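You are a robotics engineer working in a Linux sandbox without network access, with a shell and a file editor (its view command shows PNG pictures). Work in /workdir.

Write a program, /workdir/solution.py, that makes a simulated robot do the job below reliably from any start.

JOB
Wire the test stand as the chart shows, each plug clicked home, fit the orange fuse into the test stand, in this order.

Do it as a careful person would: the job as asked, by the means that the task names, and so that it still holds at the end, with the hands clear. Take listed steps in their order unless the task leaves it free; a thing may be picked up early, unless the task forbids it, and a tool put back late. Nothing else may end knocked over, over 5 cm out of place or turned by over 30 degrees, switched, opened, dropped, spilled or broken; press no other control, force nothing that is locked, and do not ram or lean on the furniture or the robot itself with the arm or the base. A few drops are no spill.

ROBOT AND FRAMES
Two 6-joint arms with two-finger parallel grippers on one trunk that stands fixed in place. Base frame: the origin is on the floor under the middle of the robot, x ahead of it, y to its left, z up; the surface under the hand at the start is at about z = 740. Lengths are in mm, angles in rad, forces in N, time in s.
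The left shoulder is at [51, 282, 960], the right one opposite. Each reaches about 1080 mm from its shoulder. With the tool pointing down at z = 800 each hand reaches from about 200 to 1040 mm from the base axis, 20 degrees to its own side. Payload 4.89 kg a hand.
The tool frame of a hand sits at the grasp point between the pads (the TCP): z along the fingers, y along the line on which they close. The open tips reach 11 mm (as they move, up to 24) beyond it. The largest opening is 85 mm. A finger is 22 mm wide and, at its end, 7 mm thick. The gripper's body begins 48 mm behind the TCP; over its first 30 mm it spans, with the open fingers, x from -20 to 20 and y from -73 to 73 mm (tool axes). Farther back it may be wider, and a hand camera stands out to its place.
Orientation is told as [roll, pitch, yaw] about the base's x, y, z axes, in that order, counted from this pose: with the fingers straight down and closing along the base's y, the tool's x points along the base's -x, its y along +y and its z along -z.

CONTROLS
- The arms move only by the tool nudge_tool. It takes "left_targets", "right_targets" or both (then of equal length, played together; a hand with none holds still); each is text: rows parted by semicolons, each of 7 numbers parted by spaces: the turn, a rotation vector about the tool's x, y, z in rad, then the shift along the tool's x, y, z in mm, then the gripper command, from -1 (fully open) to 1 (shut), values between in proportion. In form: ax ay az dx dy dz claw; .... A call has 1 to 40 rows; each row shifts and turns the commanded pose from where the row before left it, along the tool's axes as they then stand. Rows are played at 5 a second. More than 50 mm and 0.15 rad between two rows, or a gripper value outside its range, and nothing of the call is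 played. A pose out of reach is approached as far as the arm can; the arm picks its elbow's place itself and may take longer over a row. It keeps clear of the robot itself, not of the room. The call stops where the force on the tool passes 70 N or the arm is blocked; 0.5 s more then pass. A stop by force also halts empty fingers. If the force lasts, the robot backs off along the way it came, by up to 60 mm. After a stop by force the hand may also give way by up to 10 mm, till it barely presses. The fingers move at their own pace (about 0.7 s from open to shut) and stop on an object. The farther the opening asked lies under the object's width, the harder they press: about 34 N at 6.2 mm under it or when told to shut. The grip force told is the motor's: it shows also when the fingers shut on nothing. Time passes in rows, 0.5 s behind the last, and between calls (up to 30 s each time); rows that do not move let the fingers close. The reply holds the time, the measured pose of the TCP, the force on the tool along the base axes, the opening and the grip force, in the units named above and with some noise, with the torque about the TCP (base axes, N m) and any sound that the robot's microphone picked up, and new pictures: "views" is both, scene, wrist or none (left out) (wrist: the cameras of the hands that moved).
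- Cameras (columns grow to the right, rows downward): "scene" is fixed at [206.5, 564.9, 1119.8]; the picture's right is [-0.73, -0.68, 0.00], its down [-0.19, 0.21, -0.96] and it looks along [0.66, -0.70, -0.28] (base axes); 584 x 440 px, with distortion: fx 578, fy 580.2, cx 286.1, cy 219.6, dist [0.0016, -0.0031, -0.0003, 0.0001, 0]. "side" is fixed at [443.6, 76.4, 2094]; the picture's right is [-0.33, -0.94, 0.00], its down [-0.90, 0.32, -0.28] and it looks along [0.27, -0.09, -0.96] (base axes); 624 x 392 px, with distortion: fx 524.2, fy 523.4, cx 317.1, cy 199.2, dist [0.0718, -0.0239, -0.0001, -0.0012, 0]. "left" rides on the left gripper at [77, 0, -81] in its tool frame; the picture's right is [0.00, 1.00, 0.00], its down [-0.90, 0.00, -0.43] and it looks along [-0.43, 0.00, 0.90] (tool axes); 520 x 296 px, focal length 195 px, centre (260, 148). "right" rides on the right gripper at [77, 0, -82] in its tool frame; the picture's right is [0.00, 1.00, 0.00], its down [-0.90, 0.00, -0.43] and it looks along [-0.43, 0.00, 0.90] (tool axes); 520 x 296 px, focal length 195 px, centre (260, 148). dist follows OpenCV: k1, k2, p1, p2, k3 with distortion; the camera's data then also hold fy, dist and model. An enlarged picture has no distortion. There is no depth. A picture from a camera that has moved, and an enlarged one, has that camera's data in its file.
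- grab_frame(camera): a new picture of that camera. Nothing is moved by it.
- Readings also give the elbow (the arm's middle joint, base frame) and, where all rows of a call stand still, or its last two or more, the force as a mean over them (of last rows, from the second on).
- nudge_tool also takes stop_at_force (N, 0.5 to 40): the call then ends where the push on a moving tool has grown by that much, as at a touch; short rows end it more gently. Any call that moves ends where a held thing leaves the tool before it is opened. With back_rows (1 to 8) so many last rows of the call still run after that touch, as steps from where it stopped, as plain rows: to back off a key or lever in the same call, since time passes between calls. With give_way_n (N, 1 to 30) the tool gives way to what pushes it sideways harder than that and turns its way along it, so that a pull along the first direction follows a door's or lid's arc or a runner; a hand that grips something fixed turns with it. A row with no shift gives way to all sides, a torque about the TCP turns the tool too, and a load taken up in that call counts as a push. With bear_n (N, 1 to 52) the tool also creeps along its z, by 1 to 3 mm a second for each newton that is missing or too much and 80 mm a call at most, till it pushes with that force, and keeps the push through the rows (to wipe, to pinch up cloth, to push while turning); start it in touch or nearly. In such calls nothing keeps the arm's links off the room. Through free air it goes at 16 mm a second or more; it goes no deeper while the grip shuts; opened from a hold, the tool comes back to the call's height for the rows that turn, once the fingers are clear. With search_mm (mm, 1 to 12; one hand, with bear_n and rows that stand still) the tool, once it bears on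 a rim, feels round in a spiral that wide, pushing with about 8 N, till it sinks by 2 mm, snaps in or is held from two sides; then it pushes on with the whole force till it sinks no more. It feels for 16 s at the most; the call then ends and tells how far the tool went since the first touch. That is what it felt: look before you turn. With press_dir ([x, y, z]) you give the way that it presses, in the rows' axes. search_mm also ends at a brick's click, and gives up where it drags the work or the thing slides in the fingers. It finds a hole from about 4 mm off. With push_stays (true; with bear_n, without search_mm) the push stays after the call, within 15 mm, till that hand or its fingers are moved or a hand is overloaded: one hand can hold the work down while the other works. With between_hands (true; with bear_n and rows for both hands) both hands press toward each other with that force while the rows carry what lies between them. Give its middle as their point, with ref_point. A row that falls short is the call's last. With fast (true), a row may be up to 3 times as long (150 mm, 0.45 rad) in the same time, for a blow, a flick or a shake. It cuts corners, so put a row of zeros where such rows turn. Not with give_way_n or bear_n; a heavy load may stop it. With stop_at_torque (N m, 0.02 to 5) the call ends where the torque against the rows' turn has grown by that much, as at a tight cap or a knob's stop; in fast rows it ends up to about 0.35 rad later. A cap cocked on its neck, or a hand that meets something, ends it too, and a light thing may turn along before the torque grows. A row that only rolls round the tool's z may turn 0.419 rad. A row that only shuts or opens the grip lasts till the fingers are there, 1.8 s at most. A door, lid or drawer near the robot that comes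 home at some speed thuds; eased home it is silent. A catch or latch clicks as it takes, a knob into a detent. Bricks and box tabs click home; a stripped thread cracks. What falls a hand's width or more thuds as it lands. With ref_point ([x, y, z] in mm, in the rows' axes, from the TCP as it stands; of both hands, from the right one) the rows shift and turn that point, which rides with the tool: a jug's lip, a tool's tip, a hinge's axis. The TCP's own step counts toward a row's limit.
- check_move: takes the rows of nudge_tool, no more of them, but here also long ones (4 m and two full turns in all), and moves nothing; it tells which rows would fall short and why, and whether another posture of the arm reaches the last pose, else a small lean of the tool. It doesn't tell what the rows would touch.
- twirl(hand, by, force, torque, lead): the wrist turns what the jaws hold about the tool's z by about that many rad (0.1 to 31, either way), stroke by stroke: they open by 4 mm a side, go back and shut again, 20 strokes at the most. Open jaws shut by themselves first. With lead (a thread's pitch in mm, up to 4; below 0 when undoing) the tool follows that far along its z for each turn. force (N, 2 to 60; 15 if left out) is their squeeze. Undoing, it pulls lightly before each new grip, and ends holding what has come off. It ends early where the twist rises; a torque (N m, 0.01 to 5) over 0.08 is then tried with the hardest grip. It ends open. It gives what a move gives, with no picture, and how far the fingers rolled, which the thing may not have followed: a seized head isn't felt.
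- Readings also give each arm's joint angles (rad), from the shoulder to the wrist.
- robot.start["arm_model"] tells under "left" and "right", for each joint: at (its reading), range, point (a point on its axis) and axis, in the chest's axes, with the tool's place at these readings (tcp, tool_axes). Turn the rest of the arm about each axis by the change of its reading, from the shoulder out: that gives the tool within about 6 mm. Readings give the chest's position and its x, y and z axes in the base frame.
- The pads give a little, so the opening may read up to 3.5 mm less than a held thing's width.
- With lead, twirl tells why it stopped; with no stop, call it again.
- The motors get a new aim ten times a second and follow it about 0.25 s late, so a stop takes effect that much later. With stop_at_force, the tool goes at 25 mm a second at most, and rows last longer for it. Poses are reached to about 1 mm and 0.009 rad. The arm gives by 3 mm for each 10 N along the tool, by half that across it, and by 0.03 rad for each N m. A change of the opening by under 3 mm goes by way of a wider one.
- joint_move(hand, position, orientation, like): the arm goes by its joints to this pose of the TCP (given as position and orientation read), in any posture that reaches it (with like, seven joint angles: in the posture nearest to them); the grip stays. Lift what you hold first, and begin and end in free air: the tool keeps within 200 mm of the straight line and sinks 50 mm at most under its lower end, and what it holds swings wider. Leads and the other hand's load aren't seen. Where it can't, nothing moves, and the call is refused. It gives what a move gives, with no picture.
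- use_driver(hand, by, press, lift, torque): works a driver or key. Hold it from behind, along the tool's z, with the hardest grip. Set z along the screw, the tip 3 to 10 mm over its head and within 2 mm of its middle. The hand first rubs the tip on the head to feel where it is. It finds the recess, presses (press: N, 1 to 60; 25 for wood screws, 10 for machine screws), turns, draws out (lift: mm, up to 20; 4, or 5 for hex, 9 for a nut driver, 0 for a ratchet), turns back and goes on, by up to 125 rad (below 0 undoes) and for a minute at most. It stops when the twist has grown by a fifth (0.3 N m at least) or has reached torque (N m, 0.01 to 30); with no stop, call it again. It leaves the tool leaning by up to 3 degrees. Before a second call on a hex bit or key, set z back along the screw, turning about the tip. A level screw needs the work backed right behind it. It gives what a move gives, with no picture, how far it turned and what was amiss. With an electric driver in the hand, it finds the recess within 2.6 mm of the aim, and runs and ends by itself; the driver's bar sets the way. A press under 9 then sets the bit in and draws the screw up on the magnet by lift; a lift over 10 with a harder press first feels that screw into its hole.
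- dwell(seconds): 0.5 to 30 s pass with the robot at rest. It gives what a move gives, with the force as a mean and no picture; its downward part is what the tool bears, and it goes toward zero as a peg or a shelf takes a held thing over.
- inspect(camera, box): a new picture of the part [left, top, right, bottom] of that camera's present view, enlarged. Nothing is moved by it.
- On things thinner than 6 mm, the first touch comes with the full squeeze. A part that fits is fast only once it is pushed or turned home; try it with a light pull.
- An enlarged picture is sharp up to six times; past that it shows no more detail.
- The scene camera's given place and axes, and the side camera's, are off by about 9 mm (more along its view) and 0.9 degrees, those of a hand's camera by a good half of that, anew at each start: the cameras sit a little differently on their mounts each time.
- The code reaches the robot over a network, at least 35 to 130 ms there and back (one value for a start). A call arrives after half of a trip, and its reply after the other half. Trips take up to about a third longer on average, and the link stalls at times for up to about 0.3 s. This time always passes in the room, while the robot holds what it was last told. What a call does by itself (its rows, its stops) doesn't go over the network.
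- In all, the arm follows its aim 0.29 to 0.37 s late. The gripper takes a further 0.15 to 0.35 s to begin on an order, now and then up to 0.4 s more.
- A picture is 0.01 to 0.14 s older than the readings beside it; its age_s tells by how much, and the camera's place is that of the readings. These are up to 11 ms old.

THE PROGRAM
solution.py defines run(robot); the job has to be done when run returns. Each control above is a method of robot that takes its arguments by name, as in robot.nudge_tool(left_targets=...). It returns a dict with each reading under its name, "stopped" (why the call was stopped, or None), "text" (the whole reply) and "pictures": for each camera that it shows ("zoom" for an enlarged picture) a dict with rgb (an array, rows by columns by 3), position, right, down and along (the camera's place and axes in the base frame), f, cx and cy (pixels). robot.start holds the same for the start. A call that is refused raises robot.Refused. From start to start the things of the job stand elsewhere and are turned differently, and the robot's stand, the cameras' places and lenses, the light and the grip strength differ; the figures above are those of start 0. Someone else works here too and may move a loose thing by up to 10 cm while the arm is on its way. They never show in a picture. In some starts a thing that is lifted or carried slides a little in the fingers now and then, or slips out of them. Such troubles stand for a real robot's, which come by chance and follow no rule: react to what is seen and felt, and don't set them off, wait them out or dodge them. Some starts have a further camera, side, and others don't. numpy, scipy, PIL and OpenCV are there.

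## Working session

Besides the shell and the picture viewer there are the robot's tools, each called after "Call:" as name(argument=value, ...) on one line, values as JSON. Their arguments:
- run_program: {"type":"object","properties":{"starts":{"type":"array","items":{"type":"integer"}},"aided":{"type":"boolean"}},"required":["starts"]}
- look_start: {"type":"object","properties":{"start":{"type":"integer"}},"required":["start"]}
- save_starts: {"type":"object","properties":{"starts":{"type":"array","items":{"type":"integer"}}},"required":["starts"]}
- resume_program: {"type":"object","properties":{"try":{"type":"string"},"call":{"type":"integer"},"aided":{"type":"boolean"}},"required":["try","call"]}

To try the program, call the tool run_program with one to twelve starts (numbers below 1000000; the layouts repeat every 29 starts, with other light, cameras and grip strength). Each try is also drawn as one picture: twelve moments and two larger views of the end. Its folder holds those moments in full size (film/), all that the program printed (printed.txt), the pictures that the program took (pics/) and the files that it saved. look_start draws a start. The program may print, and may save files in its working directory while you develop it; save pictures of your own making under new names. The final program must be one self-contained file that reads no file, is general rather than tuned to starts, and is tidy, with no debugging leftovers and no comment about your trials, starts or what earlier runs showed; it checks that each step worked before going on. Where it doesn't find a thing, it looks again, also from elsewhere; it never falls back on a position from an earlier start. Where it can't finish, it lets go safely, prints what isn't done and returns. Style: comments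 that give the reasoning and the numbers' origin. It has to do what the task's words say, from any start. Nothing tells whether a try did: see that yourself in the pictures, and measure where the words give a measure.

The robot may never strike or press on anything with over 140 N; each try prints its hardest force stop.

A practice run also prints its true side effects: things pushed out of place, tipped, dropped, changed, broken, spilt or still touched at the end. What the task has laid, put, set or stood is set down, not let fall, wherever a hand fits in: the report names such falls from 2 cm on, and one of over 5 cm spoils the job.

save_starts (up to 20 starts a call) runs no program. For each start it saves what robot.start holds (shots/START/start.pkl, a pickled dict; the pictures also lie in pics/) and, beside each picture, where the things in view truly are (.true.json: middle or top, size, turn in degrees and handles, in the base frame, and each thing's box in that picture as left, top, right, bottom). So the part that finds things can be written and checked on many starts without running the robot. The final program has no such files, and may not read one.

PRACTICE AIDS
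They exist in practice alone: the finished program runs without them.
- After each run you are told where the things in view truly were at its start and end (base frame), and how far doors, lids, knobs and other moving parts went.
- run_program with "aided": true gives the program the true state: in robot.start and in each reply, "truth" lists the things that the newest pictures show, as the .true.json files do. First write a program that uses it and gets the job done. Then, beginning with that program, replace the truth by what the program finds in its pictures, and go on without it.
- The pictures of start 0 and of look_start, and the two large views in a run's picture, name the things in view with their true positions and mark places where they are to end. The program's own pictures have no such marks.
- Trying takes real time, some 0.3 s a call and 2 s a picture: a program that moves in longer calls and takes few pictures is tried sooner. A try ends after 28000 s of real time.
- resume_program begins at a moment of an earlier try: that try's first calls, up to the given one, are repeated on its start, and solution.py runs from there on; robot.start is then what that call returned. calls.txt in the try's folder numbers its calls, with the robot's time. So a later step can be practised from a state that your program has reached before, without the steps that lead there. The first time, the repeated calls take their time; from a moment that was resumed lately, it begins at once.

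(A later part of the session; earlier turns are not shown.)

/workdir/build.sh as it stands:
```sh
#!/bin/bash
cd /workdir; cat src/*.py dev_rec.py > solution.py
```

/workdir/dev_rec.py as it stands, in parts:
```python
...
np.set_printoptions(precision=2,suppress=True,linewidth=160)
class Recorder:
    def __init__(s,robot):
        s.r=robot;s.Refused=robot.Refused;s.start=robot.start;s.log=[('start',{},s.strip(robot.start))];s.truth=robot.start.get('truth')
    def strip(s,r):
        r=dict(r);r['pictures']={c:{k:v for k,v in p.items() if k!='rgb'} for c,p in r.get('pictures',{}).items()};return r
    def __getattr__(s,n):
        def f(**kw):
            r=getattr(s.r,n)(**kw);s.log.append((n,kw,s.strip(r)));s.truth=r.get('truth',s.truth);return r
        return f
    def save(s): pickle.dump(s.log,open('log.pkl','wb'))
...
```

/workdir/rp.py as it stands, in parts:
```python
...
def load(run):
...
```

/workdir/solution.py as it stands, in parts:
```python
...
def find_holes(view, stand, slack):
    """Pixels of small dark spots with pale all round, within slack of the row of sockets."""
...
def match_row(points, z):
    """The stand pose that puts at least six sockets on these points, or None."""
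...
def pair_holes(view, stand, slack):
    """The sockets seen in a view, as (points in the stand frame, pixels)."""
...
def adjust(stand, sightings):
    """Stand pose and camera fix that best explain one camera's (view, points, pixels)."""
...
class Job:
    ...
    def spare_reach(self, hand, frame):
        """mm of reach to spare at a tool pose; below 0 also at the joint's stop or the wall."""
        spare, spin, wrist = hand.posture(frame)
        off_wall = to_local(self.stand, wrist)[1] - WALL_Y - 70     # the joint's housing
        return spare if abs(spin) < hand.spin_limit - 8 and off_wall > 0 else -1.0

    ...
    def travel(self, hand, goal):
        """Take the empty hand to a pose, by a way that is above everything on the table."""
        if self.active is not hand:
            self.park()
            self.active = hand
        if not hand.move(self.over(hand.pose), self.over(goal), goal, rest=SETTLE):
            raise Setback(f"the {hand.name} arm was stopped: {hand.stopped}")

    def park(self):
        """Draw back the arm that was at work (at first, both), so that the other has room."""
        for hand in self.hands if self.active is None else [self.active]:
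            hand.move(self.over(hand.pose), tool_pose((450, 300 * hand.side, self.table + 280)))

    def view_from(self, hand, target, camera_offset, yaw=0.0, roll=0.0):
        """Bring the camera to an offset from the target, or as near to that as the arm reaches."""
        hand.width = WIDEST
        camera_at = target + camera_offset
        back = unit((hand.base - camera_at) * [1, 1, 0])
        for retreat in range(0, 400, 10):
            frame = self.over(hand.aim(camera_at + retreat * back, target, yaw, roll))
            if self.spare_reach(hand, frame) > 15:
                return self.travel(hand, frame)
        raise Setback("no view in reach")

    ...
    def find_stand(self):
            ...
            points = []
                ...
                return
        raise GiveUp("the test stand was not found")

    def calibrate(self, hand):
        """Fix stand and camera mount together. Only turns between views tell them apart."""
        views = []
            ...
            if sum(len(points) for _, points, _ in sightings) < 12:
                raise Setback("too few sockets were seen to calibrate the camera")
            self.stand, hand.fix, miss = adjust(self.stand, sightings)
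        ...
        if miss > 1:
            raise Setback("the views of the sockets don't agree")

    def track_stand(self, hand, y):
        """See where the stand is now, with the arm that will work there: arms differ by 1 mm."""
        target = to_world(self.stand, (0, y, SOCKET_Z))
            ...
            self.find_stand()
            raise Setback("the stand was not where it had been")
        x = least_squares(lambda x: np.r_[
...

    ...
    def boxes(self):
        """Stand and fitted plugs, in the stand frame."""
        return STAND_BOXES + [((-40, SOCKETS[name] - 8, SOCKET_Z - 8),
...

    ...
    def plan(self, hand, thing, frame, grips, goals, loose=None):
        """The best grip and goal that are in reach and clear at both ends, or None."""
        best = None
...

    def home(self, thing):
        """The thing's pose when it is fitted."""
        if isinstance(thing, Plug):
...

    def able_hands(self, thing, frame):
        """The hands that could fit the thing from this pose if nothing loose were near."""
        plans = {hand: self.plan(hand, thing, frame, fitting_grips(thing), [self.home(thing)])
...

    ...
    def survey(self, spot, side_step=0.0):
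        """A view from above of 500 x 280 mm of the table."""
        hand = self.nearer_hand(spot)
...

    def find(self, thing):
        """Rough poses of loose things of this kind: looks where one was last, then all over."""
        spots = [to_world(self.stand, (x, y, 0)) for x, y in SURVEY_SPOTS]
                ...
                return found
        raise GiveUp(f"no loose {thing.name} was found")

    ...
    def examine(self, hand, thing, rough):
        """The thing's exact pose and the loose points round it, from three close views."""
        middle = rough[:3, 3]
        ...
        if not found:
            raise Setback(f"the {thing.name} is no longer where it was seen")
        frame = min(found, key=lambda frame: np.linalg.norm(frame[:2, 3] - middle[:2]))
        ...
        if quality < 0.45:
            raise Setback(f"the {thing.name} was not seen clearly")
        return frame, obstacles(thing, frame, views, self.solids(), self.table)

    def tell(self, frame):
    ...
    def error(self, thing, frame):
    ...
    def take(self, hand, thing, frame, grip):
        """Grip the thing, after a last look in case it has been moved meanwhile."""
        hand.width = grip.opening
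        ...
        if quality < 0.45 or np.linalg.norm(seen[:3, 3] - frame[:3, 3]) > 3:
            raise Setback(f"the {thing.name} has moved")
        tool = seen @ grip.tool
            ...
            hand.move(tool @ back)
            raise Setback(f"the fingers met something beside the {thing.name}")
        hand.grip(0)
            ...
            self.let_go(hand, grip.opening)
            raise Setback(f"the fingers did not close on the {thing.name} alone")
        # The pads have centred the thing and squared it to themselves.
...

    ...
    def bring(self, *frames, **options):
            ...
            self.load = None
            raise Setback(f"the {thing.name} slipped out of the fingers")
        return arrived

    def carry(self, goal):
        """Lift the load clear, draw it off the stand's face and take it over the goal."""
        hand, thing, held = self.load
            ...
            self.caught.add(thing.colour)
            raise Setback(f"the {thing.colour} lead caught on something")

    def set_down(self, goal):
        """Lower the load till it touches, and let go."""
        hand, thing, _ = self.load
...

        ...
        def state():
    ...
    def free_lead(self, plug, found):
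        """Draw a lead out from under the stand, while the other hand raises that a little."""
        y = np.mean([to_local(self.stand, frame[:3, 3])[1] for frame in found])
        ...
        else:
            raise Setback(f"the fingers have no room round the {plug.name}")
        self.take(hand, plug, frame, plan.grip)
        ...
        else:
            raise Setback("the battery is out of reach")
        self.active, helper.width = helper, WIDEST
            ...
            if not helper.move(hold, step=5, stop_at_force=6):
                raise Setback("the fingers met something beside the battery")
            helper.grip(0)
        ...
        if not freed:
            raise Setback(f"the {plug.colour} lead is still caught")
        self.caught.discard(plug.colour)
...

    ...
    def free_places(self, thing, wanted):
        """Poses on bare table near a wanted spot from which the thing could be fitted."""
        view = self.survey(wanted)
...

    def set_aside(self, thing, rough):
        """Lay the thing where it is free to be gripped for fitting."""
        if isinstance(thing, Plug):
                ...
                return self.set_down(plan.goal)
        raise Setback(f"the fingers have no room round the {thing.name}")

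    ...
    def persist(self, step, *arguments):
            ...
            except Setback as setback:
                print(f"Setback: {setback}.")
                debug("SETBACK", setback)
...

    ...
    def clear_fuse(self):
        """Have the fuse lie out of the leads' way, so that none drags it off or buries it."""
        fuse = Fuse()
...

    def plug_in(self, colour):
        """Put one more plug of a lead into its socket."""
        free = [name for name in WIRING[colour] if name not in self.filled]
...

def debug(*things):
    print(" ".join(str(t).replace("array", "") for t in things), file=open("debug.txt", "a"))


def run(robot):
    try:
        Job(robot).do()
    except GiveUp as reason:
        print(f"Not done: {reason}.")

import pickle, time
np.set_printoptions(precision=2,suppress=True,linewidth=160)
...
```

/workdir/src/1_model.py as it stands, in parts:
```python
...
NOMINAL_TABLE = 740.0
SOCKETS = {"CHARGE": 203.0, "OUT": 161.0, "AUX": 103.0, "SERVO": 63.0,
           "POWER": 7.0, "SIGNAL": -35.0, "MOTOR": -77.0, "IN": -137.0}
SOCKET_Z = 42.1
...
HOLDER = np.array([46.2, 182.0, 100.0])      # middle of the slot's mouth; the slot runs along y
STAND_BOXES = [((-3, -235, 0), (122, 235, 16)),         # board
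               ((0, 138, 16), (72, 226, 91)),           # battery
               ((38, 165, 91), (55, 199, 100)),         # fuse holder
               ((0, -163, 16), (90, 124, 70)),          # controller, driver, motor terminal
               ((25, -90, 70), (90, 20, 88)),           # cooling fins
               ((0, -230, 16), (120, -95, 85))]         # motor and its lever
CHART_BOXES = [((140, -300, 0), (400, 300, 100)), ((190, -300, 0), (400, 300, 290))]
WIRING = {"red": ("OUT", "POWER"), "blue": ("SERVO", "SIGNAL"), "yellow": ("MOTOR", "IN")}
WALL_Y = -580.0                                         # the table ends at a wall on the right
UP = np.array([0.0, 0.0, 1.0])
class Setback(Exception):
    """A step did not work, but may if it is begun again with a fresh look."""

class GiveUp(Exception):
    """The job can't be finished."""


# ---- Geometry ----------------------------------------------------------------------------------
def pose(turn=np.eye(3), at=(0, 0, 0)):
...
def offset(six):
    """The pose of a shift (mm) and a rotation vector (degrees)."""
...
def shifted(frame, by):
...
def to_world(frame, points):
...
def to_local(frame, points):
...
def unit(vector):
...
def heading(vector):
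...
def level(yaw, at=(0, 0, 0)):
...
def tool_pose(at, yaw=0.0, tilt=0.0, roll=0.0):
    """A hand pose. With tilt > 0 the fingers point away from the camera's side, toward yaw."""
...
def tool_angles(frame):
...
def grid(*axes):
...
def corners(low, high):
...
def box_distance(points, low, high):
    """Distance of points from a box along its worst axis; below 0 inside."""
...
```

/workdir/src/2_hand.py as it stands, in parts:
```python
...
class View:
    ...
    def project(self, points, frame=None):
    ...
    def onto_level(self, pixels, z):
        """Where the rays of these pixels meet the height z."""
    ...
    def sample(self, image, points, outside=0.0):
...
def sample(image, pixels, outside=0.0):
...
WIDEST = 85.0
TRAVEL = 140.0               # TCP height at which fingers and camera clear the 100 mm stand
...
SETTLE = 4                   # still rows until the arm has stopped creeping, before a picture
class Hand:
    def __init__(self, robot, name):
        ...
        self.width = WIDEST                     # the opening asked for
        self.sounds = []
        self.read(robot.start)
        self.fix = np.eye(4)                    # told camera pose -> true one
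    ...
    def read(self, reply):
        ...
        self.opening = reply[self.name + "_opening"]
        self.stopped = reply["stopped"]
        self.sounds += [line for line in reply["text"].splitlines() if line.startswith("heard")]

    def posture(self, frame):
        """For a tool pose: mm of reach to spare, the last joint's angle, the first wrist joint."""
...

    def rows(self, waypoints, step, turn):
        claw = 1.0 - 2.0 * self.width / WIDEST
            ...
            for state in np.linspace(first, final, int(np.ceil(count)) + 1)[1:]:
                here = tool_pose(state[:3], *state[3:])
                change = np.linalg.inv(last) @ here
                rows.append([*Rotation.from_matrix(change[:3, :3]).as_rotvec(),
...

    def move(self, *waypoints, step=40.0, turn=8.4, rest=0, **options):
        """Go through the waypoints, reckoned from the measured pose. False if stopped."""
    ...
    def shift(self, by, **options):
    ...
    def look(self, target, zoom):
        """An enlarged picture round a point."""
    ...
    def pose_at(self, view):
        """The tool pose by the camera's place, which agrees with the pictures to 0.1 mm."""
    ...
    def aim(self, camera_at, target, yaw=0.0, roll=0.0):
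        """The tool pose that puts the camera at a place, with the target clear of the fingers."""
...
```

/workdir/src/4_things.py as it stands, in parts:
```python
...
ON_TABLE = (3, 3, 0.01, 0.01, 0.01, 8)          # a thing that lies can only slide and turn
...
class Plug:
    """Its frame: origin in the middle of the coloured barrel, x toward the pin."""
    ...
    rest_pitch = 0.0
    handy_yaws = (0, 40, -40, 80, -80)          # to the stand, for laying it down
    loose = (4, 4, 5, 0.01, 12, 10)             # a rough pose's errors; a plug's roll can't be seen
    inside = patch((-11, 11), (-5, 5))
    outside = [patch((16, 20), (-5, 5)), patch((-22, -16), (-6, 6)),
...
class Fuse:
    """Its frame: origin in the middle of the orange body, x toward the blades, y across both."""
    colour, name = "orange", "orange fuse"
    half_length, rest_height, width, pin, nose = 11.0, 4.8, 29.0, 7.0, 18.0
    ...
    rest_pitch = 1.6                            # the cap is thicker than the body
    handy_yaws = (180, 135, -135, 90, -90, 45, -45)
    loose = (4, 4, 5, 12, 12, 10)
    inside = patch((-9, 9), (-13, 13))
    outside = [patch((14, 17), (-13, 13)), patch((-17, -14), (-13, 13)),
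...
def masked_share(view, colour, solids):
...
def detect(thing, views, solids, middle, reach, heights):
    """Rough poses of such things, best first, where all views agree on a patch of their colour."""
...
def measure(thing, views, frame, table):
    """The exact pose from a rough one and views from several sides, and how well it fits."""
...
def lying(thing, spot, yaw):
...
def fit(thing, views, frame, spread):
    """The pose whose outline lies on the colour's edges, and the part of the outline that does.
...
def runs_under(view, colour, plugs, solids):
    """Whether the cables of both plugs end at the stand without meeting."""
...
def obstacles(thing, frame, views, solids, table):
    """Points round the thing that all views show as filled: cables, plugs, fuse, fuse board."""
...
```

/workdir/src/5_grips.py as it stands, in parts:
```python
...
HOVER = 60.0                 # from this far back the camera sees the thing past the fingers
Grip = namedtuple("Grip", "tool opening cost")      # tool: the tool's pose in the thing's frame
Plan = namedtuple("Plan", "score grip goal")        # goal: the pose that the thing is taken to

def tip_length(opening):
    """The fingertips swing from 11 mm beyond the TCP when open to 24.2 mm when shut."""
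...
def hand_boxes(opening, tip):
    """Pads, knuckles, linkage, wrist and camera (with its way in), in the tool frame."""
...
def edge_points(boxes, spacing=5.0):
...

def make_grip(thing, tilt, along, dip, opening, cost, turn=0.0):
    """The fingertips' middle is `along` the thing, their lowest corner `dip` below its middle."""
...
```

```bash
cd /workdir && mkdir -p old && cp -r src old/src_013 && python3 - <<'EOF'
import re
def sub(f,a,b):
    s=open(f).read();assert s.count(a)==1,(f,a,s.count(a));open(f,'w').write(s.replace(a,b))
sub('src/1_model.py','CHART_BOXES = [((140, -300, 0), (400, 300, 100)), ((190, -300, 0), (400, 300, 290))]',
 'CHART_BOXES = [((160, -300, 0), (400, 310, 100)),       # the chart leans back, behind the stand\n               ((210, -300, 0), (400, 310, 290))]')
sub('src/1_model.py','''class GiveUp(Exception):
    """The job can't be finished."""


''','')
sub('src/2_hand.py','''        self.stopped = reply["stopped"]
        self.sounds += [line for line in reply["text"].splitlines() if line.startswith("heard")]
''','''        self.stopped = reply["stopped"] or ("out of reach" in reply["text"] and "out of reach")
        self.snapped |= any(line.startswith("heard") and ("snap" in line or "click" in line)
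                            for line in reply["text"].splitlines())
''')
sub('src/2_hand.py','''        self.sounds = []
''','''        self.snapped = False                    # heard since this was last cleared
''')
sub('src/2_hand.py','''    def rows(self, waypoints, step, turn):''','''    def within_reach(self, frame):
        """The pose, drawn in toward the shoulder as far as the arm needs."""
        inward = unit((self.base - frame[:3, 3]) * (1, 1, 0))
        return shifted(frame, inward * max(0.0, 4 - self.posture(frame)[0]))

    def rows(self, waypoints, step, turn):''')
sub('src/2_hand.py','''                here = tool_pose(state[:3], *state[3:])
''','''                here = self.within_reach(tool_pose(state[:3], *state[3:]))
''')
sub('src/2_hand.py','step=40.0, turn=8.4','step=35.0, turn=8.4')
sub('src/4_things.py','''    handy_yaws = (0, 40, -40, 80, -80)          # to the stand, for laying it down
''','''    handy_yaws = (0, 40, -40, 80, -80)          # to the stand, for laying it down
    grip_turns = (0, 180)                       # of the hand to the thing
''')
sub('src/4_things.py','''    handy_yaws = (180, 135, -135, 90, -90, 45, -45)
''','''    handy_yaws = (180, 135, -135, 90, -90, 45, -45)
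    grip_turns = np.arange(0, 360, 22.5)        # with its blades it is as long as it is wide
''')
s=open('src/5_grips.py').read()
s=s[:s.index('def make_grip')]+'''def make_grip(thing, heading_frame, tilt, along, dip, opening, cost):
    """The fingertips' middle is `along` the hand's heading, their lowest corner `dip` down."""
    tips = heading_frame @ tool_pose((along, 0, 11 * abs(np.sin(np.radians(tilt))) - dip), 0, tilt)
    return Grip(tips @ pose(at=(0, 0, -tip_length(thing.width))), opening, cost)


def fitting_grips(thing):
    """Grips with which the thing can be pushed home. Costs are in mm of clearance."""
    if isinstance(thing, Plug):
        # Leaning back keeps the hand off the stand and gains reach, but shortens the hold.
        return [make_grip(thing, level(0), tilt, along, dip, opening,
                          0.1 * abs(tilt - 15) - 0.3 * along + 0.2 * (26 - opening)
                          + 0.8 * (5.5 - dip))
                for tilt, along, dip, opening
                in product((5, 10, 15, 20, 25, 30), (0, -2.5, -5), (5.5, 4), (26, 22, 18.5))]
    # The fuse lies flat and has to stand, so the hand leans one way to take it and the other
    # way to fit it. Its lowest corner stays near the cap, to keep the fingers above the holder.
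    return [make_grip(thing, level(180), -tilt, 5 - 11 * np.cos(np.radians(tilt)), 3.9, opening,
                      0.2 * abs(tilt - 42) + 0.2 * (44 - opening))
            for tilt, opening in product((38, 42, 46), (44, 39, 35))]


def moving_grips(thing):
    """Grips that are only good for laying the thing elsewhere. A slanted fuse squares itself."""
    grips = []
    for turn in thing.grip_turns:
        across = to_local(level(turn), thing.whole)[:, 1]
        heading_frame = level(turn) @ pose(at=(0, (across.min() + across.max()) / 2, 0))
        slant = 2 * abs(np.sin(np.radians(2 * turn))) + abs(np.sin(np.radians(turn)))
        for tilt, along, higher, gap in product((0, 15, -15, 28), (0, -5, 5, -9, 9), (0, 2, 4),
                                                (13, 6)):
            cost = slant + 0.05 * abs(tilt) + 0.03 * along ** 2 + higher + 0.2 * (13 - gap)
            # A leaning finger holds near its lowest corner, so that is brought toward the middle.
            grips.append(make_grip(thing, heading_frame, tilt, along + 0.2 * tilt,
                                   thing.rest_height - 1 - higher, np.ptp(across) + gap, cost))
    return grips


def hand_distance(thing, tool, opening, points):
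    """How far each point is from the hand; below 0 inside it."""
    local = to_local(tool, points)
    return np.min([box_distance(local, *box)
                   for box in hand_boxes(opening, tip_length(thing.width))], axis=0)


'''
open('src/5_grips.py','w').write(s)
EOF
cat > src/6_job.py <<'EOF'
# ---- The job -----------------------------------------------------------------------------------
CARRY = 75.0                 # a carried plug's height: above the fitted ones, yet dragging little
LET_GO = 12.0                # opening beyond a thing's width to leave it; sockets are 42 apart
ROOMY = 6.0                  # more room than this round the fingers makes a grip no better
GIVE = 0.3                   # mm by which the arm yields to each newton
ATTEMPTS = 7
BATTERY = (36, 182, 72)      # where the stand is gripped: the battery is 72 mm deep
FUSE_SPOT = (-130, 490, 0)   # left of where the leads are dragged
SURVEY_SPOTS = [(-110, 300), (-110, -30), (-110, -330), (50, 400), (-110, 520), (50, -350)]
# held: the thing's pose in the tool frame; origin: its pose on the table when it was taken
Load = namedtuple("Load", "hand thing held origin")


class Job:
    def __init__(self, robot):
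        self.robot = robot
        self.hands = self.left, self.right = Hand(robot, "left"), Hand(robot, "right")
        self.active = None
        self.load = None
        self.stand = level(0, (850, -70, NOMINAL_TABLE))    # only to aim the first look
        self.filled = {}                        # the plugs that are in, by socket
        self.fuse_clear = self.fuse_in = False
        self.last_seen = {}                     # by colour: where to look first
        self.caught, self.looked_under = set(), set()       # colours of leads
        self.bad_grips = []                     # tool poses at which a grip has failed
        self.setbacks = 0

    @property
    def table(self):
        return self.stand[2, 3]

    @property
    def yaw(self):
        return heading(self.stand[:3, 0])

    def on_stand(self, frame):
        return to_local(self.stand, frame[:3, 3])

    # -- Getting about --
    def spare_reach(self, hand, frame):
        """mm of reach to spare at a tool pose; below 0 also at the joint's stop or the wall."""
        spare, spin, wrist = hand.posture(frame)
        off_wall = to_local(self.stand, wrist)[1] - WALL_Y - 70     # the joint's housing
        return spare if abs(spin) < hand.spin_limit - 8 and off_wall > 0 else -1.0

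    def over(self, frame, height=TRAVEL):
        return shifted(frame, UP * max(0.0, self.table + height - frame[2, 3]))

    def travel(self, hand, goal):
        """Take the empty hand to a pose, by a way that is above everything on the table."""
        if self.active is not hand:
            self.park()
            self.active = hand
        if not hand.move(self.over(hand.pose), self.over(goal), goal, rest=SETTLE):
            raise Setback(f"the {hand.name} arm was stopped: {hand.stopped}")

    def park(self):
        """Draw back the arm that was at work (at first, both), so that the other has room."""
        for hand in self.hands if self.active is None else [self.active]:
            hand.move(self.over(hand.pose), tool_pose((450, 300 * hand.side, self.table + 280)))

    def view_from(self, hand, target, camera_offset, yaw=0.0, roll=0.0):
        """Bring the camera to an offset from the target, or as near to that as the arm reaches."""
        hand.width = WIDEST
        camera_at = target + camera_offset
        back = unit((hand.base - camera_at) * [1, 1, 0])
        for retreat in range(0, 500, 10):
            frame = self.over(hand.aim(camera_at + retreat * back, target, yaw, roll))
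            if self.spare_reach(hand, frame) > 15:
                return self.travel(hand, frame)
        raise Setback("no view in reach")

    def nearer_hand(self, point):
        return min(self.hands, key=lambda hand: np.linalg.norm(hand.base - point)
                   - 60 * (hand is self.active))

    # -- The stand --
    def find_stand(self):
        """Look for the row of sockets, be they open or filled."""
        for hand, aside in ((self.left, 0), (self.right, -150), (self.left, 150)):
            guess = level(0, self.stand[:3, 3] + (0, aside, 0))
            middle = to_world(guess, (0, 70, SOCKET_Z))
            self.view_from(hand, middle, (-260, 0, 190))
            points = []
            for along in (-180, 0, 180):
                view = hand.look(middle + (0, along, 0), 2.5)
                points += list(view.onto_level(find_holes(view, guess, 45), middle[2]))
                for plug in self.filled.values():
                    points += [to_world(frame, (plug.half_length, 0, 0)) for frame
                               in detect(plug, [view], [], middle, (150, 400), [middle[2]])]
            found = match_row(np.reshape(points, (-1, 3)), self.table)
            if found is not None:
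                self.stand = found
                return
        raise Setback("the test stand was not found")

    def calibrate(self, hand):
        """Fix stand and camera mount together. Only turns between views tell them apart."""
        views = []
        for bearing, rise, roll, along in ((0, 100, 0, 30), (-40, 135, -15, 0), (-10, 175, 20, -30),
                                           (35, 125, -10, 0), (15, 170, -20, 0)):
            yaw = self.yaw + bearing * hand.side
            target = to_world(self.stand, (0, 30 + (70 + along) * hand.side, SOCKET_Z))
            away = to_world(level(yaw), (-np.sqrt(215 ** 2 - rise ** 2), 0, rise))
            self.view_from(hand, target, away, yaw, roll * hand.side)
            views.append(hand.look(target, 2.2))
        for slack in (18, 6):
            sightings = [(view, *pair_holes(view, self.stand, slack)) for view in views]
            if sum(len(points) for _, points, _ in sightings) < 12:
                raise Setback("too few sockets were seen to calibrate the camera")
            self.stand, hand.fix, miss = adjust(self.stand, sightings)
            for view in views:
                view.frame = view.told @ hand.fix
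        if miss > 1:
            raise Setback("the views of the sockets don't agree")

    def track_stand(self, hand, y):
        """See where the stand is now, with the arm that will work there: arms differ by 1 mm."""
        target = to_world(self.stand, (0, y, SOCKET_Z))
        near = [name for name, at in SOCKETS.items() if name not in self.filled and abs(at - y) < 130]
        for aside in (0, 70, -70):
            self.view_from(hand, target, to_world(level(self.yaw), (-190, aside, 150)), self.yaw)
            view = hand.look(target, 1.8)
            points, pixels = pair_holes(view, self.stand, 8)
            if len(points) > len(near) / 2:
                break
        else:
            self.find_stand()
            raise Setback("the stand was not where it had been")

        def moved(x):
            return self.stand @ level(x[2], (*x[:2], 0))

        # The weak pull toward the last pose only decides what one or two holes leave open.
        x = least_squares(lambda x: np.r_[(view.project(to_world(moved(x), points)) - pixels).ravel(),
                                          x * (0.05, 0.05, 0.3)],
                          np.zeros(3), loss="soft_l1", f_scale=0.5).x
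        debug("track", hand.name, len(points), x)
        self.stand = moved(x)

    def home(self, thing):
        """The thing's pose when it is fitted."""
        if isinstance(thing, Plug):
            return self.stand @ pose(at=(-thing.half_length, SOCKETS[thing.socket], SOCKET_Z))
        return self.stand @ offset([*(HOLDER + thing.half_length * UP), 0, -90, 0]) @ level(180)

    # -- Planning --
    def boxes(self):
        """Stand and fitted plugs, in the stand frame."""
        return STAND_BOXES + [((-40, SOCKETS[name] - 8, SOCKET_Z - 8),
                               (0, SOCKETS[name] + 8, SOCKET_Z + 8)) for name in self.filled]

    def solids(self):
        return [to_world(self.stand, corners(*box)) for box in self.boxes()]

    def clearance(self, thing, tool, opening):
        """The hand's least distance from stand and chart, less a margin; below 0 in the table."""
        points = edge_points(hand_boxes(opening, tip_length(thing.width)))
        points = to_local(self.stand, to_world(tool, points))
        if points[:, 2].min() < 0.4:
            return -np.inf
        fixed = self.boxes() + CHART_BOXES
        tips = to_world(self.stand, np.vstack([corners(*box) for box in fixed]))
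        return min(min(box_distance(points, *box).min() for box in fixed),
                   hand_distance(thing, tool, opening, tips).min()) - 1.5

    def room(self, thing, tool, opening, loose):
        """The hand's distance from loose points; below 0, the more so the more are in its way."""
        distance = hand_distance(thing, tool, opening, loose)
        if distance.min(initial=ROOMY) > 0:
            return distance.min(initial=ROOMY)
        # What lies on the table stops a finger; a cable in the air just swings aside.
        weights = np.where(loose[distance <= 0, 2] < self.table + 18, 1.0, 0.05)
        return -1 - 0.8 * np.sqrt(weights.sum())

    def plan(self, hand, thing, frame, grips, goals, loose=np.zeros((0, 3)), least_room=0.0):
        """The best grip and goal that are in reach and clear at both ends, or None."""
        best = None
        fingertips = corners((-11, -20, 20), (11, 20, 20))
        for grip in sorted(grips, key=lambda grip: grip.cost):
            if best is not None and best.score >= ROOMY - grip.cost:
                break
            tool = frame @ grip.tool
            reach = min(self.spare_reach(hand, tool), self.spare_reach(hand, backed_off(tool)))
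            clearance = self.clearance(thing, tool, grip.opening) if reach >= 8 else 0
            room = self.room(thing, tool, grip.opening, loose) if clearance > 0 else -np.inf
            if room <= least_room:
                continue
            merit = min(room, clearance) - grip.cost
            for bad in self.bad_grips:
                apart = np.linalg.norm(to_world(tool, fingertips) - to_world(bad, fingertips), axis=1)
                merit -= max(0.0, 8 - apart.max())
            for rank, goal in enumerate(goals):
                if best is not None and best.score >= merit - 0.1 * rank:
                    break
                end = goal @ grip.tool
                spare = min(reach, self.spare_reach(hand, end), 30)
                score = merit - 0.1 * (30 - spare) - 0.1 * rank
                if (spare >= 8 and (best is None or score > best.score)
                        and self.clearance(thing, end, thing.width + LET_GO) > 0):
                    best = Plan(score, grip, goal)
        return best

    def able_hands(self, thing, frame):
        """The hands that could fit the thing from this pose if nothing loose were near."""
        plans = {hand: self.plan(hand, thing, frame, fitting_grips(thing), [self.home(thing)])
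                 for hand in self.hands}
        return sorted((hand for hand in self.hands if plans[hand]),
                      key=lambda hand: -plans[hand].score - 0.5 * (hand is self.active))

    # -- Looking for things --
    def survey(self, spot, aside=0.0):
        """A view from above of 500 x 280 mm of the table."""
        hand = self.nearer_hand(spot)
        self.view_from(hand, spot, (-80, aside, 320))
        return hand.look(spot, 1.7)

    def find(self, thing):
        """Rough poses of loose things of this kind: looks where one was last, then all over."""
        spots = [to_world(self.stand, (x, y, 0)) for x, y in SURVEY_SPOTS]
        if thing.colour in self.last_seen:
            spots.insert(0, self.last_seen[thing.colour] * (1, 1, 0) + self.table * UP)
        for aside, spot in product((0, 130, -130), spots):
            found = detect(thing, [self.survey(spot, aside)], self.solids(), spot, (170, 280),
                           [self.table + thing.rest_height])
            if found:
                self.last_seen[thing.colour] = np.mean([frame[:3, 3] for frame in found], axis=0)
                return found
        raise Setback(f"no loose {thing.name} was found")

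    def examine(self, hand, thing, rough):
        """The thing's exact pose and the loose points round it, from three close views."""
        middle = rough[:3, 3]
        x, y, _ = self.on_stand(rough)
        aside = 60 * np.sign(y) * (x > -10)         # beside the stand, look past it
        aside += (0, 30, -30)[self.setbacks % 3]    # after a setback, from elsewhere
        views = []
        for back, side in ((50, 75), (150, 0), (50, -75)):
            self.view_from(hand, middle, (-back, side + aside, 210))
            views.append(hand.look(middle, 2.4))
        heights = self.table + thing.rest_height + np.array([0, 5, 10, 16, 24, 33])
        found = detect(thing, views, self.solids(), middle, (55, 55), heights)
        if not found:
            raise Setback(f"the {thing.name} is no longer where it was seen")
        frame = min(found, key=lambda frame: np.linalg.norm(frame[:2, 3] - middle[:2]))
        frame, quality = measure(thing, views, frame, self.table)
        debug("examine", thing.name, self.tell(frame), round(quality, 2), self.error(thing, frame))
        if quality < 0.45:
            raise Setback(f"the {thing.name} was not seen clearly")
        return frame, obstacles(thing, frame, views, self.solids(), self.table)

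    def free_places(self, thing, wanted):
        """Poses on bare table near a wanted spot from which the thing could be fitted."""
        wanted = to_world(self.stand, wanted)
        view = self.survey(wanted)
        cells = grid(wanted[0] + np.arange(-150, 150.0), wanted[1] + np.arange(-220, 220.0),
                     [self.table])[:, :, 0]
        bare = view.sample(masked_share(view, "table", self.solids()), cells) > 0.4
        room = cv2.distanceTransform(np.pad(bare, 1).astype(np.uint8), cv2.DIST_L2, 5)[1:-1, 1:-1]
        cells, room = cells[::15, ::15].reshape(-1, 3), room[::15, ::15].ravel()
        order = np.argsort(np.linalg.norm(cells - wanted, axis=1) - 5 * np.minimum(room, 55))
        places = [lying(thing, cells[i], self.yaw + yaw)
                  for i in order[:4] for yaw in thing.handy_yaws]
        return [place for place in places if self.able_hands(thing, place)]

    # -- Handling --
    def take(self, hand, thing, frame, grip, may_fall_short=3.0):
        """Grip the thing, after a last look in case it has been moved meanwhile."""
        hand.width = grip.opening
        self.bad_grips.append(frame @ grip.tool)        # till it has held
        self.travel(hand, backed_off(frame @ grip.tool))
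        seen, quality = fit(thing, [hand.look(frame[:3, 3], 3.5)], frame, ON_TABLE)
        debug("hover", self.tell(seen), round(quality, 2))
        if quality < 0.4 or np.linalg.norm(seen[:3, 3] - frame[:3, 3]) > 3:
            raise Setback(f"the {thing.name} has moved")
        tool = seen @ grip.tool
        if hand.move(backed_off(tool, 14), step=5, stop_at_force=8):
            hand.move(tool, step=3, stop_at_force=5, rest=1)
        debug("down", to_local(tool, hand.pose[:3, 3]), bool(hand.stopped), hand.force)
        if np.linalg.norm(hand.pose[:3, 3] - tool[:3, 3]) > may_fall_short:
            hand.move(backed_off(tool))
            raise Setback(f"the fingers met something beside the {thing.name}")
        hand.grip(0)
        debug("grip", hand.opening, hand.force)
        if abs(hand.opening - thing.width) > 3:
            self.let_go(hand, grip.opening)
            raise Setback(f"the fingers did not close on the {thing.name} alone")
        self.bad_grips.pop()
        # The pads have centred the thing and squared it to themselves.
        held = np.linalg.inv(hand.pose) @ seen
        across = np.array([0.0, np.copysign(1, held[1, 1]), 0.0])
        ahead = unit(held[:3, 0] * (1, 0, 1))
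        held = pose(np.array([ahead, across, np.cross(ahead, across)]).T, held[:3, 3] * (1, 0, 1))
        self.load = Load(hand, thing, held, seen)

    def take_to_move(self, hand, thing, rough, places):
        """Grip the thing any way that serves to lay it on one of the places; tell which."""
        frame, loose = self.examine(hand, thing, rough)
        # It may lean on something: the fingers go down as for one lying at its lowest point.
        lowest = max(self.table, to_world(frame, thing.shape)[:, 2].min())
        flat = level(heading(frame[:3, 0]), (*frame[:2, 3], lowest + thing.rest_height))
        plan = self.plan(hand, thing, flat, moving_grips(thing), places, loose, -np.inf)
        if plan is None:
            return None
        debug("aside", hand.name, round(plan.score, 1), tool_angles(plan.grip.tool), plan.grip.tool[:3, 3], plan.grip.opening, self.tell(plan.goal))
        tool = np.linalg.inv(frame) @ flat @ plan.grip.tool
        self.take(hand, thing, frame, plan.grip._replace(tool=tool), may_fall_short=5)
        self.load = Load(hand, thing, np.linalg.inv(plan.grip.tool), flat)
        return plan.goal

    def let_go(self, hand, opening):
        self.load = None
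        hand.grip(opening)
        hand.move(backed_off(hand.pose), step=20)

    def load_pose(self):
        return self.load.hand.pose @ self.load.held

    def bring(self, *frames, **options):
        """Move what is held through these poses. False if stopped on the way."""
        hand, thing, held, _ = self.load
        arrived = hand.move(*(frame @ np.linalg.inv(held) for frame in frames), **options)
        if hand.opening < thing.width - 4 or "left the tool" in (hand.stopped or ""):
            debug("stopped", hand.stopped, hand.opening, self.tell(self.load_pose()))
            self.last_seen[thing.colour] = self.load_pose()[:3, 3]
            self.let_go(hand, thing.width + LET_GO)
            raise Setback(f"the {thing.name} slipped out of the fingers")
        return arrived

    def carry(self, goal):
        """Lift the load clear, draw it off the stand's face and take it over the goal."""
        hand, thing, held, _ = self.load
        start = backed_off(hand.pose, 20) @ held
        if isinstance(thing, Fuse):
            self.bring(start, self.over(start), self.over(goal), step=15)
            return
        off_face = shifted(start, self.stand[:3, 0] * min(0, -45 - self.on_stand(start)[0]))
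        # A free lead drags with under 1 N; it takes 9 N to pull out a plug or shift the stand.
        if not self.bring(start, self.over(off_face, CARRY), self.over(goal, CARRY), step=10,
                          stop_at_force=4):
            self.caught.add(thing.colour)
            raise Setback(f"the {thing.colour} lead caught on something")

    def set_down(self, goal):
        """Lower the load till it touches, and let go."""
        hand, thing = self.load.hand, self.load.thing
        self.bring(shifted(goal, 20 * UP), step=10)
        self.bring(shifted(goal, -3 * UP), step=2, stop_at_force=3)
        self.last_seen[thing.colour] = goal[:3, 3]
        self.let_go(hand, thing.width + LET_GO)

    def lay(self, goal):
        """Come down on a slope, so that a cable trails and doesn't buckle up into the hand."""
        run_up = 45 if isinstance(self.load.thing, Plug) else 0
        self.carry(goal @ pose(at=(-run_up, 0, 0)))
        self.set_down(goal)

    def see_load(self):
        """The load's pose in the tool frame as the camera sees it, if it does."""
        hand, thing, held, _ = self.load
        view = hand.look(self.load_pose()[:3, 3], 5)
        seen, quality = fit(thing, [view], hand.pose_at(view) @ held, (3, 1, 3, 0.01, 6, 0.01))
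        debug("hold", hand.opening, round(quality, 2), to_local(hand.pose_at(view) @ held, seen[:3, 3]), self.error(thing, self.load_pose()))
        return np.linalg.inv(hand.pose_at(view)) @ seen if quality > 0.4 else None

    def line_up(self):
        """Bring the load to just short of its hole, and true to it."""
        home, pin = self.home(self.load.thing), self.load.thing.pin
        far, near = (home @ pose(at=(-pin - gap, 0, 0)) for gap in (14, 4))
        self.see_load()
        self.carry(far)
        self.bring(far, step=15, rest=SETTLE)
        self.see_load()
        # A move ends up to 1 mm off, which is all the play there is; the readings are better.
        for _ in range(4):
            arrived = self.bring(near, step=4, stop_at_force=6, rest=2)
            debug("ready", to_local(home, self.load_pose()[:3, 3]))
            if not arrived or np.linalg.norm(to_local(near, self.load_pose()[:3, 3])[1:]) < 0.35:
                break

    def push_home(self):
        """Push the load in till it snaps, and let go."""
        hand, thing = self.load.hand, self.load.thing
        home = self.home(thing)
        inward = home[:3, 0]

        def short():
            return -to_local(home, self.load_pose()[:3, 3])[0]

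        hand.snapped = False
        # A plug snaps in at about 12 N and the fuse at 17; much more slides the stand.
        for force in (14, 20, 26):
            self.bring(shifted(self.load_pose(), inward * (short() + GIVE * force)), step=1.5,
                       stop_at_force=force)
            debug("pushed", to_local(home, self.load_pose()[:3, 3]), hand.force @ home[:3, :3], hand.snapped)
            if short() > 5 and not hand.snapped:        # it stands on the rim
                self.bring(rest=1, bear_n=13, search_mm=5,
                           press_dir=list(inward @ hand.pose[:3, :3]))
                debug("searched", to_local(home, self.load_pose()[:3, 3]), hand.force @ home[:3, :3], hand.snapped, hand.stopped)
            if hand.snapped or short() > 5:
                break
        if not hand.snapped:
            self.bring(shifted(self.load_pose(), -inward * (thing.pin + 14 - short())), step=5)
            raise Setback(f"the {thing.name} did not snap home")
        hand.shift(inward * GIVE * min(0, hand.force @ inward))
        self.let_go(hand, thing.width + LET_GO)

    def set_aside(self, thing, rough):
        """Lay the thing where it is free to be gripped for fitting."""
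        wanted = FUSE_SPOT
        if isinstance(thing, Plug):
            wanted = (-110, (SOCKETS[thing.socket] + self.on_stand(rough)[1]) / 2, 0)
        places = self.free_places(thing, wanted)
        first = self.nearer_hand(rough[:3, 3])
        for hand in sorted(self.hands, key=lambda hand: hand is not first):
            place = self.take_to_move(hand, thing, rough, places)
            if place is not None:
                return self.lay(place)
        raise Setback(f"the fingers have no room round the {thing.name}")

    def fit_in(self, thing, rough):
        """Fit the thing if it can be gripped for that as it lies, else set it aside; tell which."""
        for hand in self.able_hands(thing, rough):
            self.track_stand(hand, self.on_stand(self.home(thing))[1])
            frame, loose = self.examine(hand, thing, rough)
            plan = self.plan(hand, thing, frame, fitting_grips(thing), [self.home(thing)], loose)
            if plan and plan.score > -4:
                debug("plan", hand.name, round(plan.score, 1), tool_angles(plan.grip.tool), plan.grip.tool[:3, 3], plan.grip.opening)
                self.take(hand, thing, frame, plan.grip)
                self.line_up()
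                self.push_home()
                return True
        self.set_aside(thing, rough)
        return False

    def free_lead(self, plug, found):
        """Draw a lead out from under the stand, while the other hand raises that a little."""
        y = np.mean([self.on_stand(frame)[1] for frame in found])
        hand, helper = self.hands if y > BATTERY[1] + 20 else self.hands[::-1]
        # The helper leans to its own side, as far as it must to reach.
        holds = [tool_pose(to_world(self.stand, BATTERY), self.yaw + 90 * helper.side, -tilt)
                 @ pose(at=(0, 0, -tip_length(72))) for tilt in (20, 28, 36, 44)]
        hold = next((hold for hold in holds if self.spare_reach(helper, hold) > 6), None)
        if hold is None:
            self.caught.discard(plug.colour)
            raise Setback("the battery is out of reach")
        # The plug is laid down well aside of where it is raised, for the cable to trail.
        places = self.free_places(plug, (-100, y - 150, 0))
        place = self.take_to_move(hand, plug, min(found, key=lambda f: self.on_stand(f)[0]), places)
        if place is None:
            raise Setback(f"the fingers have no room round the {plug.name}")
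        self.bring(shifted(self.load_pose(), 30 * UP),
                   level(self.yaw, to_world(self.stand, (-150, y, 45))), step=10, stop_at_force=3)
        self.active, helper.width = helper, WIDEST      # so that the loaded hand is not parked
        try:
            self.travel(helper, shifted(hold, 55 * UP))
            if not helper.move(hold, step=5, stop_at_force=6):
                raise Setback("the fingers met something beside the battery")
            helper.grip(0)
            helper.shift(14 * UP, step=3, rest=2)       # the arm yields: the board rises by 3 mm
            debug("lifted", self.on_stand(helper.pose) - self.on_stand(hold), helper.force, helper.opening)
            freed = self.bring(level(self.yaw, to_world(self.stand, (-190, y, 200))), step=10,
                               stop_at_force=9)
            debug("drawn", self.tell(hand.pose), hand.force, hand.stopped)
        finally:
            if helper.width < WIDEST:
                helper.move(hold, step=2)
                helper.grip(WIDEST)
            helper.shift(55 * UP)
            self.park()
            self.active = hand
        if not freed:
            raise Setback(f"the {plug.colour} lead is still caught")
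        self.caught.discard(plug.colour)
        self.set_down(place)

    def put_load_down(self):
        """After a setback, lay what is still held on the table."""
        _, thing, _, origin = self.load
        goal = lying(thing, origin[:3, 3] * (1, 1, 0) + self.table * UP, heading(origin[:3, 0]))
        if isinstance(thing, Plug) and thing.colour not in self.caught:
            spot = to_world(self.stand, (-100, self.on_stand(self.load_pose())[1], 0))
            goal = lying(thing, spot, self.yaw)
        height = CARRY if isinstance(thing, Plug) else TRAVEL
        self.bring(self.over(self.load_pose(), height), self.over(goal, height), step=10,
                   stop_at_force=7)
        self.set_down(goal)

    def sits_home(self, thing):
        """Look at a fitted thing and push it again if it stands out. False if it is gone."""
        home = self.home(thing)
        hand = self.nearer_hand(home[:3, 3])
        away = (-130, 0, 160) if isinstance(thing, Plug) else (-170, 0, 110)
        self.view_from(hand, home[:3, 3], to_world(level(self.yaw), away), self.yaw)
        view = hand.look(home[:3, 3], 3.5)
        frame, quality = fit(thing, [view], home, (4, 1, 0.1, 0.01, 0.5, 1))
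        debug("gap", thing.name, to_local(home, frame[:3, 3]), round(quality, 2), self.error(thing, frame))
        if quality < 0.5:
            # A cable may hide a plug, so only the sight of its open socket counts against it.
            return (isinstance(thing, Plug)
                    and SOCKETS[thing.socket] not in pair_holes(view, self.stand, 5)[0][:, 1])
        if to_local(home, frame[:3, 3])[0] < -3:        # the look is good to 1.5 mm
            self.filled.pop(thing.socket, None)
            plan = self.plan(hand, thing, frame, fitting_grips(thing), [home])
            if plan is None:
                return False
            self.take(hand, thing, frame, plan.grip)
            self.push_home()
        return True

    # -- The steps; each tells whether it is done --
    def get_bearings(self):
        self.find_stand()
        for hand in self.right, self.left:
            self.calibrate(hand)
        return True

    def clear_fuse(self):
        """Have the fuse lie out of the leads' way, so that none drags it off or buries it."""
        rough = self.find(Fuse())[0]
        x, y, _ = self.on_stand(rough)
        if x < 20 and y < 440:
            self.set_aside(Fuse(), rough)
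        return True

    def plug_in(self, colour):
        """Put one more plug of a lead into its socket."""
        free = [name for name in WIRING[colour] if name not in self.filled]
        found = self.find(Plug(colour))[:len(free)]
        if len(found) == 2 and colour not in self.looked_under:
            view = self.survey(np.mean([to_world(frame, (-80, 0, 0)) for frame in found], axis=0))
            self.looked_under.add(colour)
            if runs_under(view, colour, found, self.solids()):
                self.caught.add(colour)
        if colour in self.caught and len(free) == 2:
            self.free_lead(Plug(colour, free[1]), found)
            return False
        self.caught.discard(colour)
        # The left plug goes to the left socket, so that the lead is not twisted. The farther
        # socket comes first, so that its cable doesn't hang over the other plug.
        to_left = np.cross(UP, sum(frame[:3, 0] for frame in found))
        found.sort(key=lambda frame: -frame[:3, 3] @ to_left)
        options = [(Plug(colour, socket), frame) for socket, frame in zip(free, found)]
        options.sort(key=lambda option: -np.linalg.norm(
            self.home(option[0])[:3, 3] - self.last_seen[colour]))
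        debug("options", [(plug.socket, self.tell(frame)) for plug, frame in options])
        plug, rough = options[self.setbacks // 2 % len(options)]
        if not self.fit_in(plug, rough):
            return False
        self.filled[plug.socket] = plug
        self.last_seen[colour] = (rough[:3, 3] + to_world(self.home(plug), (-100, 0, 0))) / 2
        return True

    def check_plugs(self):
        self.track_stand(self.left, 100)
        for plug in list(self.filled.values()):
            if self.sits_home(plug):
                self.filled[plug.socket] = plug
            else:
                self.filled.pop(plug.socket, None)
        return True

    def fit_fuse(self):
        fuse = Fuse()
        self.fuse_in = self.fuse_in or self.fit_in(fuse, self.find(fuse)[0])
        self.fuse_in = self.fuse_in and self.sits_home(fuse)
        return self.fuse_in

    def persist(self, step, *arguments, attempts=ATTEMPTS):
        """Repeat a step, each time from a fresh look, till it is done; tell whether it is."""
        self.setbacks = 0
        for _ in range(attempts):
            try:
                if self.load:
                    self.put_load_down()
                if step(*arguments):
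                    return True
            except (Setback, self.robot.Refused) as setback:
                self.setbacks += 1
                print(f"Setback: {setback}.")
                debug("SETBACK", setback)
        return False

    def open_sockets(self):
        return [name for names in WIRING.values() for name in names if name not in self.filled]

    def do(self):
        if not self.persist(self.get_bearings, attempts=4):
            return
        # A lead that gives trouble is left till the others are out of its way.
        for _ in range(3):
            for colour, sockets in WIRING.items():
                self.fuse_clear = self.fuse_clear or self.persist(self.clear_fuse, attempts=3)
                while set(sockets) - set(self.filled) and self.persist(self.plug_in, colour):
                    pass
            self.persist(self.check_plugs, attempts=3)
            if not self.open_sockets():
                self.persist(self.fit_fuse, attempts=2 * ATTEMPTS)
                return

    def leave(self):
        """Lay down what may still be held, clear the hands away and tell what is not done."""
        self.persist(lambda: True, attempts=2)
        self.park()
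        for name in self.open_sockets():
            print(f"Not done: no plug is in the socket {name}.")
        if not self.fuse_in:
            print("Not done: the orange fuse is not fitted.")


def run(robot):
    job = Job(robot)
    job.do()
    job.leave()
EOF
python3 - <<'EOF'
def sub(f,a,b):
    s=open(f).read();assert s.count(a)==1,(f,a,s.count(a));open(f,'w').write(s.replace(a,b))
sub('/workdir/src/5_grips.py','def tip_length(','''def backed_off(tool, by=HOVER):
    return tool @ pose(at=(0, 0, -by))


def tip_length(''')
sub('/workdir/src/4_things.py','colour, name = "orange", "orange fuse"','colour, name, socket = "orange", "orange fuse", None')
sub('/workdir/dev_rec.py','class Recorder:','''def debug(*things):
    print(" ".join(str(t).replace("array", "") for t in things), file=open("debug.txt", "a"))
def _tell(self, frame):
    local = np.linalg.inv(self.stand) @ frame
    return local[:3, 3].round(1), Rotation.from_matrix(local[:3, :3]).as_euler("ZYX", True).round(1)
def _error(self, thing, frame):
    truth = [t["centre"] for t in self.robot.truth or [] if t["name"].startswith(thing.colour) and "lead" not in t["name"]]
    centre = to_world(frame, ((thing.nose + (-25 if isinstance(thing, Plug) else -11)) / 2, 0, 0))
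    return min((centre - t for t in truth), key=np.linalg.norm).round(1) if truth else None
Job.tell=_tell;Job.error=_error
class Recorder:''')
EOF
./build.sh; cat > t10.py <<'EOF'
from rp import *
import time
exec(open('solution.py').read())
def debug(*a):pass
for name in sys.argv[1:]:
    e=pickle.load(open(f'v/e_{name}.pkl','rb'))
    class R: start=e['start'];truth=None
    J=Job(R);J.stand=e['stand'];J.filled={k:None for k in e['filled']}
    thing=Fuse() if 'fuse' in e['thing'] else Plug(e['thing'].split()[0],e['socket'])
    frame=e['frame'];lowest=max(J.table,to_world(frame,thing.shape)[:,2].min());flat=level(heading(frame[:3,0]),(*frame[:2,3],lowest+thing.rest_height))
    places=[lying(thing,to_world(J.stand,FUSE_SPOT if 'fuse' in e['thing'] else (-110,70,0)),J.yaw+y) for y in thing.handy_yaws]
    t=time.time();pl=[p for p in places if J.able_hands(thing,p)];print(name,len(pl),'places',round(time.time()-t,1))
    for k in range(3):
        t=time.time();p=J.plan(J.left,thing,flat,moving_grips(thing),pl,e['loose'],-np.inf)
        if p is None: print(None);break
        print(' ',round(p.score,1),tool_angles(p.grip.tool),p.grip.tool[:3,3],round(p.grip.opening),'cost',round(p.grip.cost,1),'room',round(J.room(thing,flat@p.grip.tool,p.grip.opening,e['loose']),1),round(time.time()-t,1),'s');J.bad_grips.append(flat@p.grip.tool)
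EOF
python3 t10.py 013_start8_0 013_start8_1 013_start23_1 013_start23_3 013_start25_0 013_start20_6
```

```text
013_start8_0 6 places 0.1
  -4.2 [67.5 15.   0. ] [-0.5  -8.54 23.72] 50 cost 5.8 room 1.8 13.8 s
  -6.6 [ 67.5 -15.   -0. ] [ 3.77  1.77 25.72] 50 cost 7.1 room 0.8 13.6 s
  -6.9 [67.5 28.   0. ] [ -1.39 -10.7   26.09] 50 cost 8.5 room 3.2 14.9 s
013_start8_1 6 places 0.1
  -2.4 [90. 15.  0.] [ 3.6   1.92 23.72] 42 cost 4.5 room 2.1 13.7 s
  -2.4 [-90. -15.   0.] [ 3.6   1.92 23.72] 42 cost 4.5 room 2.1 12.5 s
  -3.0 [ 67.5 -15.   -0. ] [ 3.77  1.77 23.72] 50 cost 5.1 room 2.0 14.1 s
013_start23_1 5 places 0.3
  -6.9 [  0. -15.   0.] [ 8.24  0.   24.64] 19 cost 6.9 room 0.0 2.5 s
  -6.9 [180.  15.   0.] [ 8.24 -0.   24.64] 19 cost 6.9 room 0.0 2.3 s
  -7.9 [180.  28.   0.] [ 5.72 -0.   20.96] 26 cost 1.4 room -6.2 1.9 s
013_start23_3 5 places 0.2
  -7.1 [ 0. 28.  0.] [-5.72  0.   20.96] 26 cost 1.4 room -5.7 1.2 s
  -7.8 [180. -15.   0.] [-8.24  0.   22.64] 26 cost 3.5 room -4.3 1.1 s
  -7.8 [ 0. 15.  0.] [-8.24  0.   22.64] 26 cost 3.5 room -4.3 1.0 s
013_start25_0 7 places 0.1
  -1.0 [135.  28.   0.] [ 8.49 -6.24 24.09] 52 cost 6.9 room 6.0 5.5 s
  -2.2 [-45. -15.   0.] [ 6.84 -4.59 23.72] 52 cost 6.2 room 4.0 7.5 s
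  -4.0 [135.  -0.   0.] [ 4.66 -2.41 21.68] 52 cost 5.5 room 1.5 10.2 s
013_start20_6 7 places 0.2
  5.2 [180.  15.   0.] [ 3.08 -0.   21.72] 42 cost 0.8 room 6.0 0.4 s
  2.8 [180.  15.   0.] [12.08 -0.   21.72] 42 cost 3.2 room 6.0 1.0 s
  2.7 [180.  28.   0.] [ 0.42 -0.   22.09] 42 cost 2.2 room 6.0 1.1 s
```

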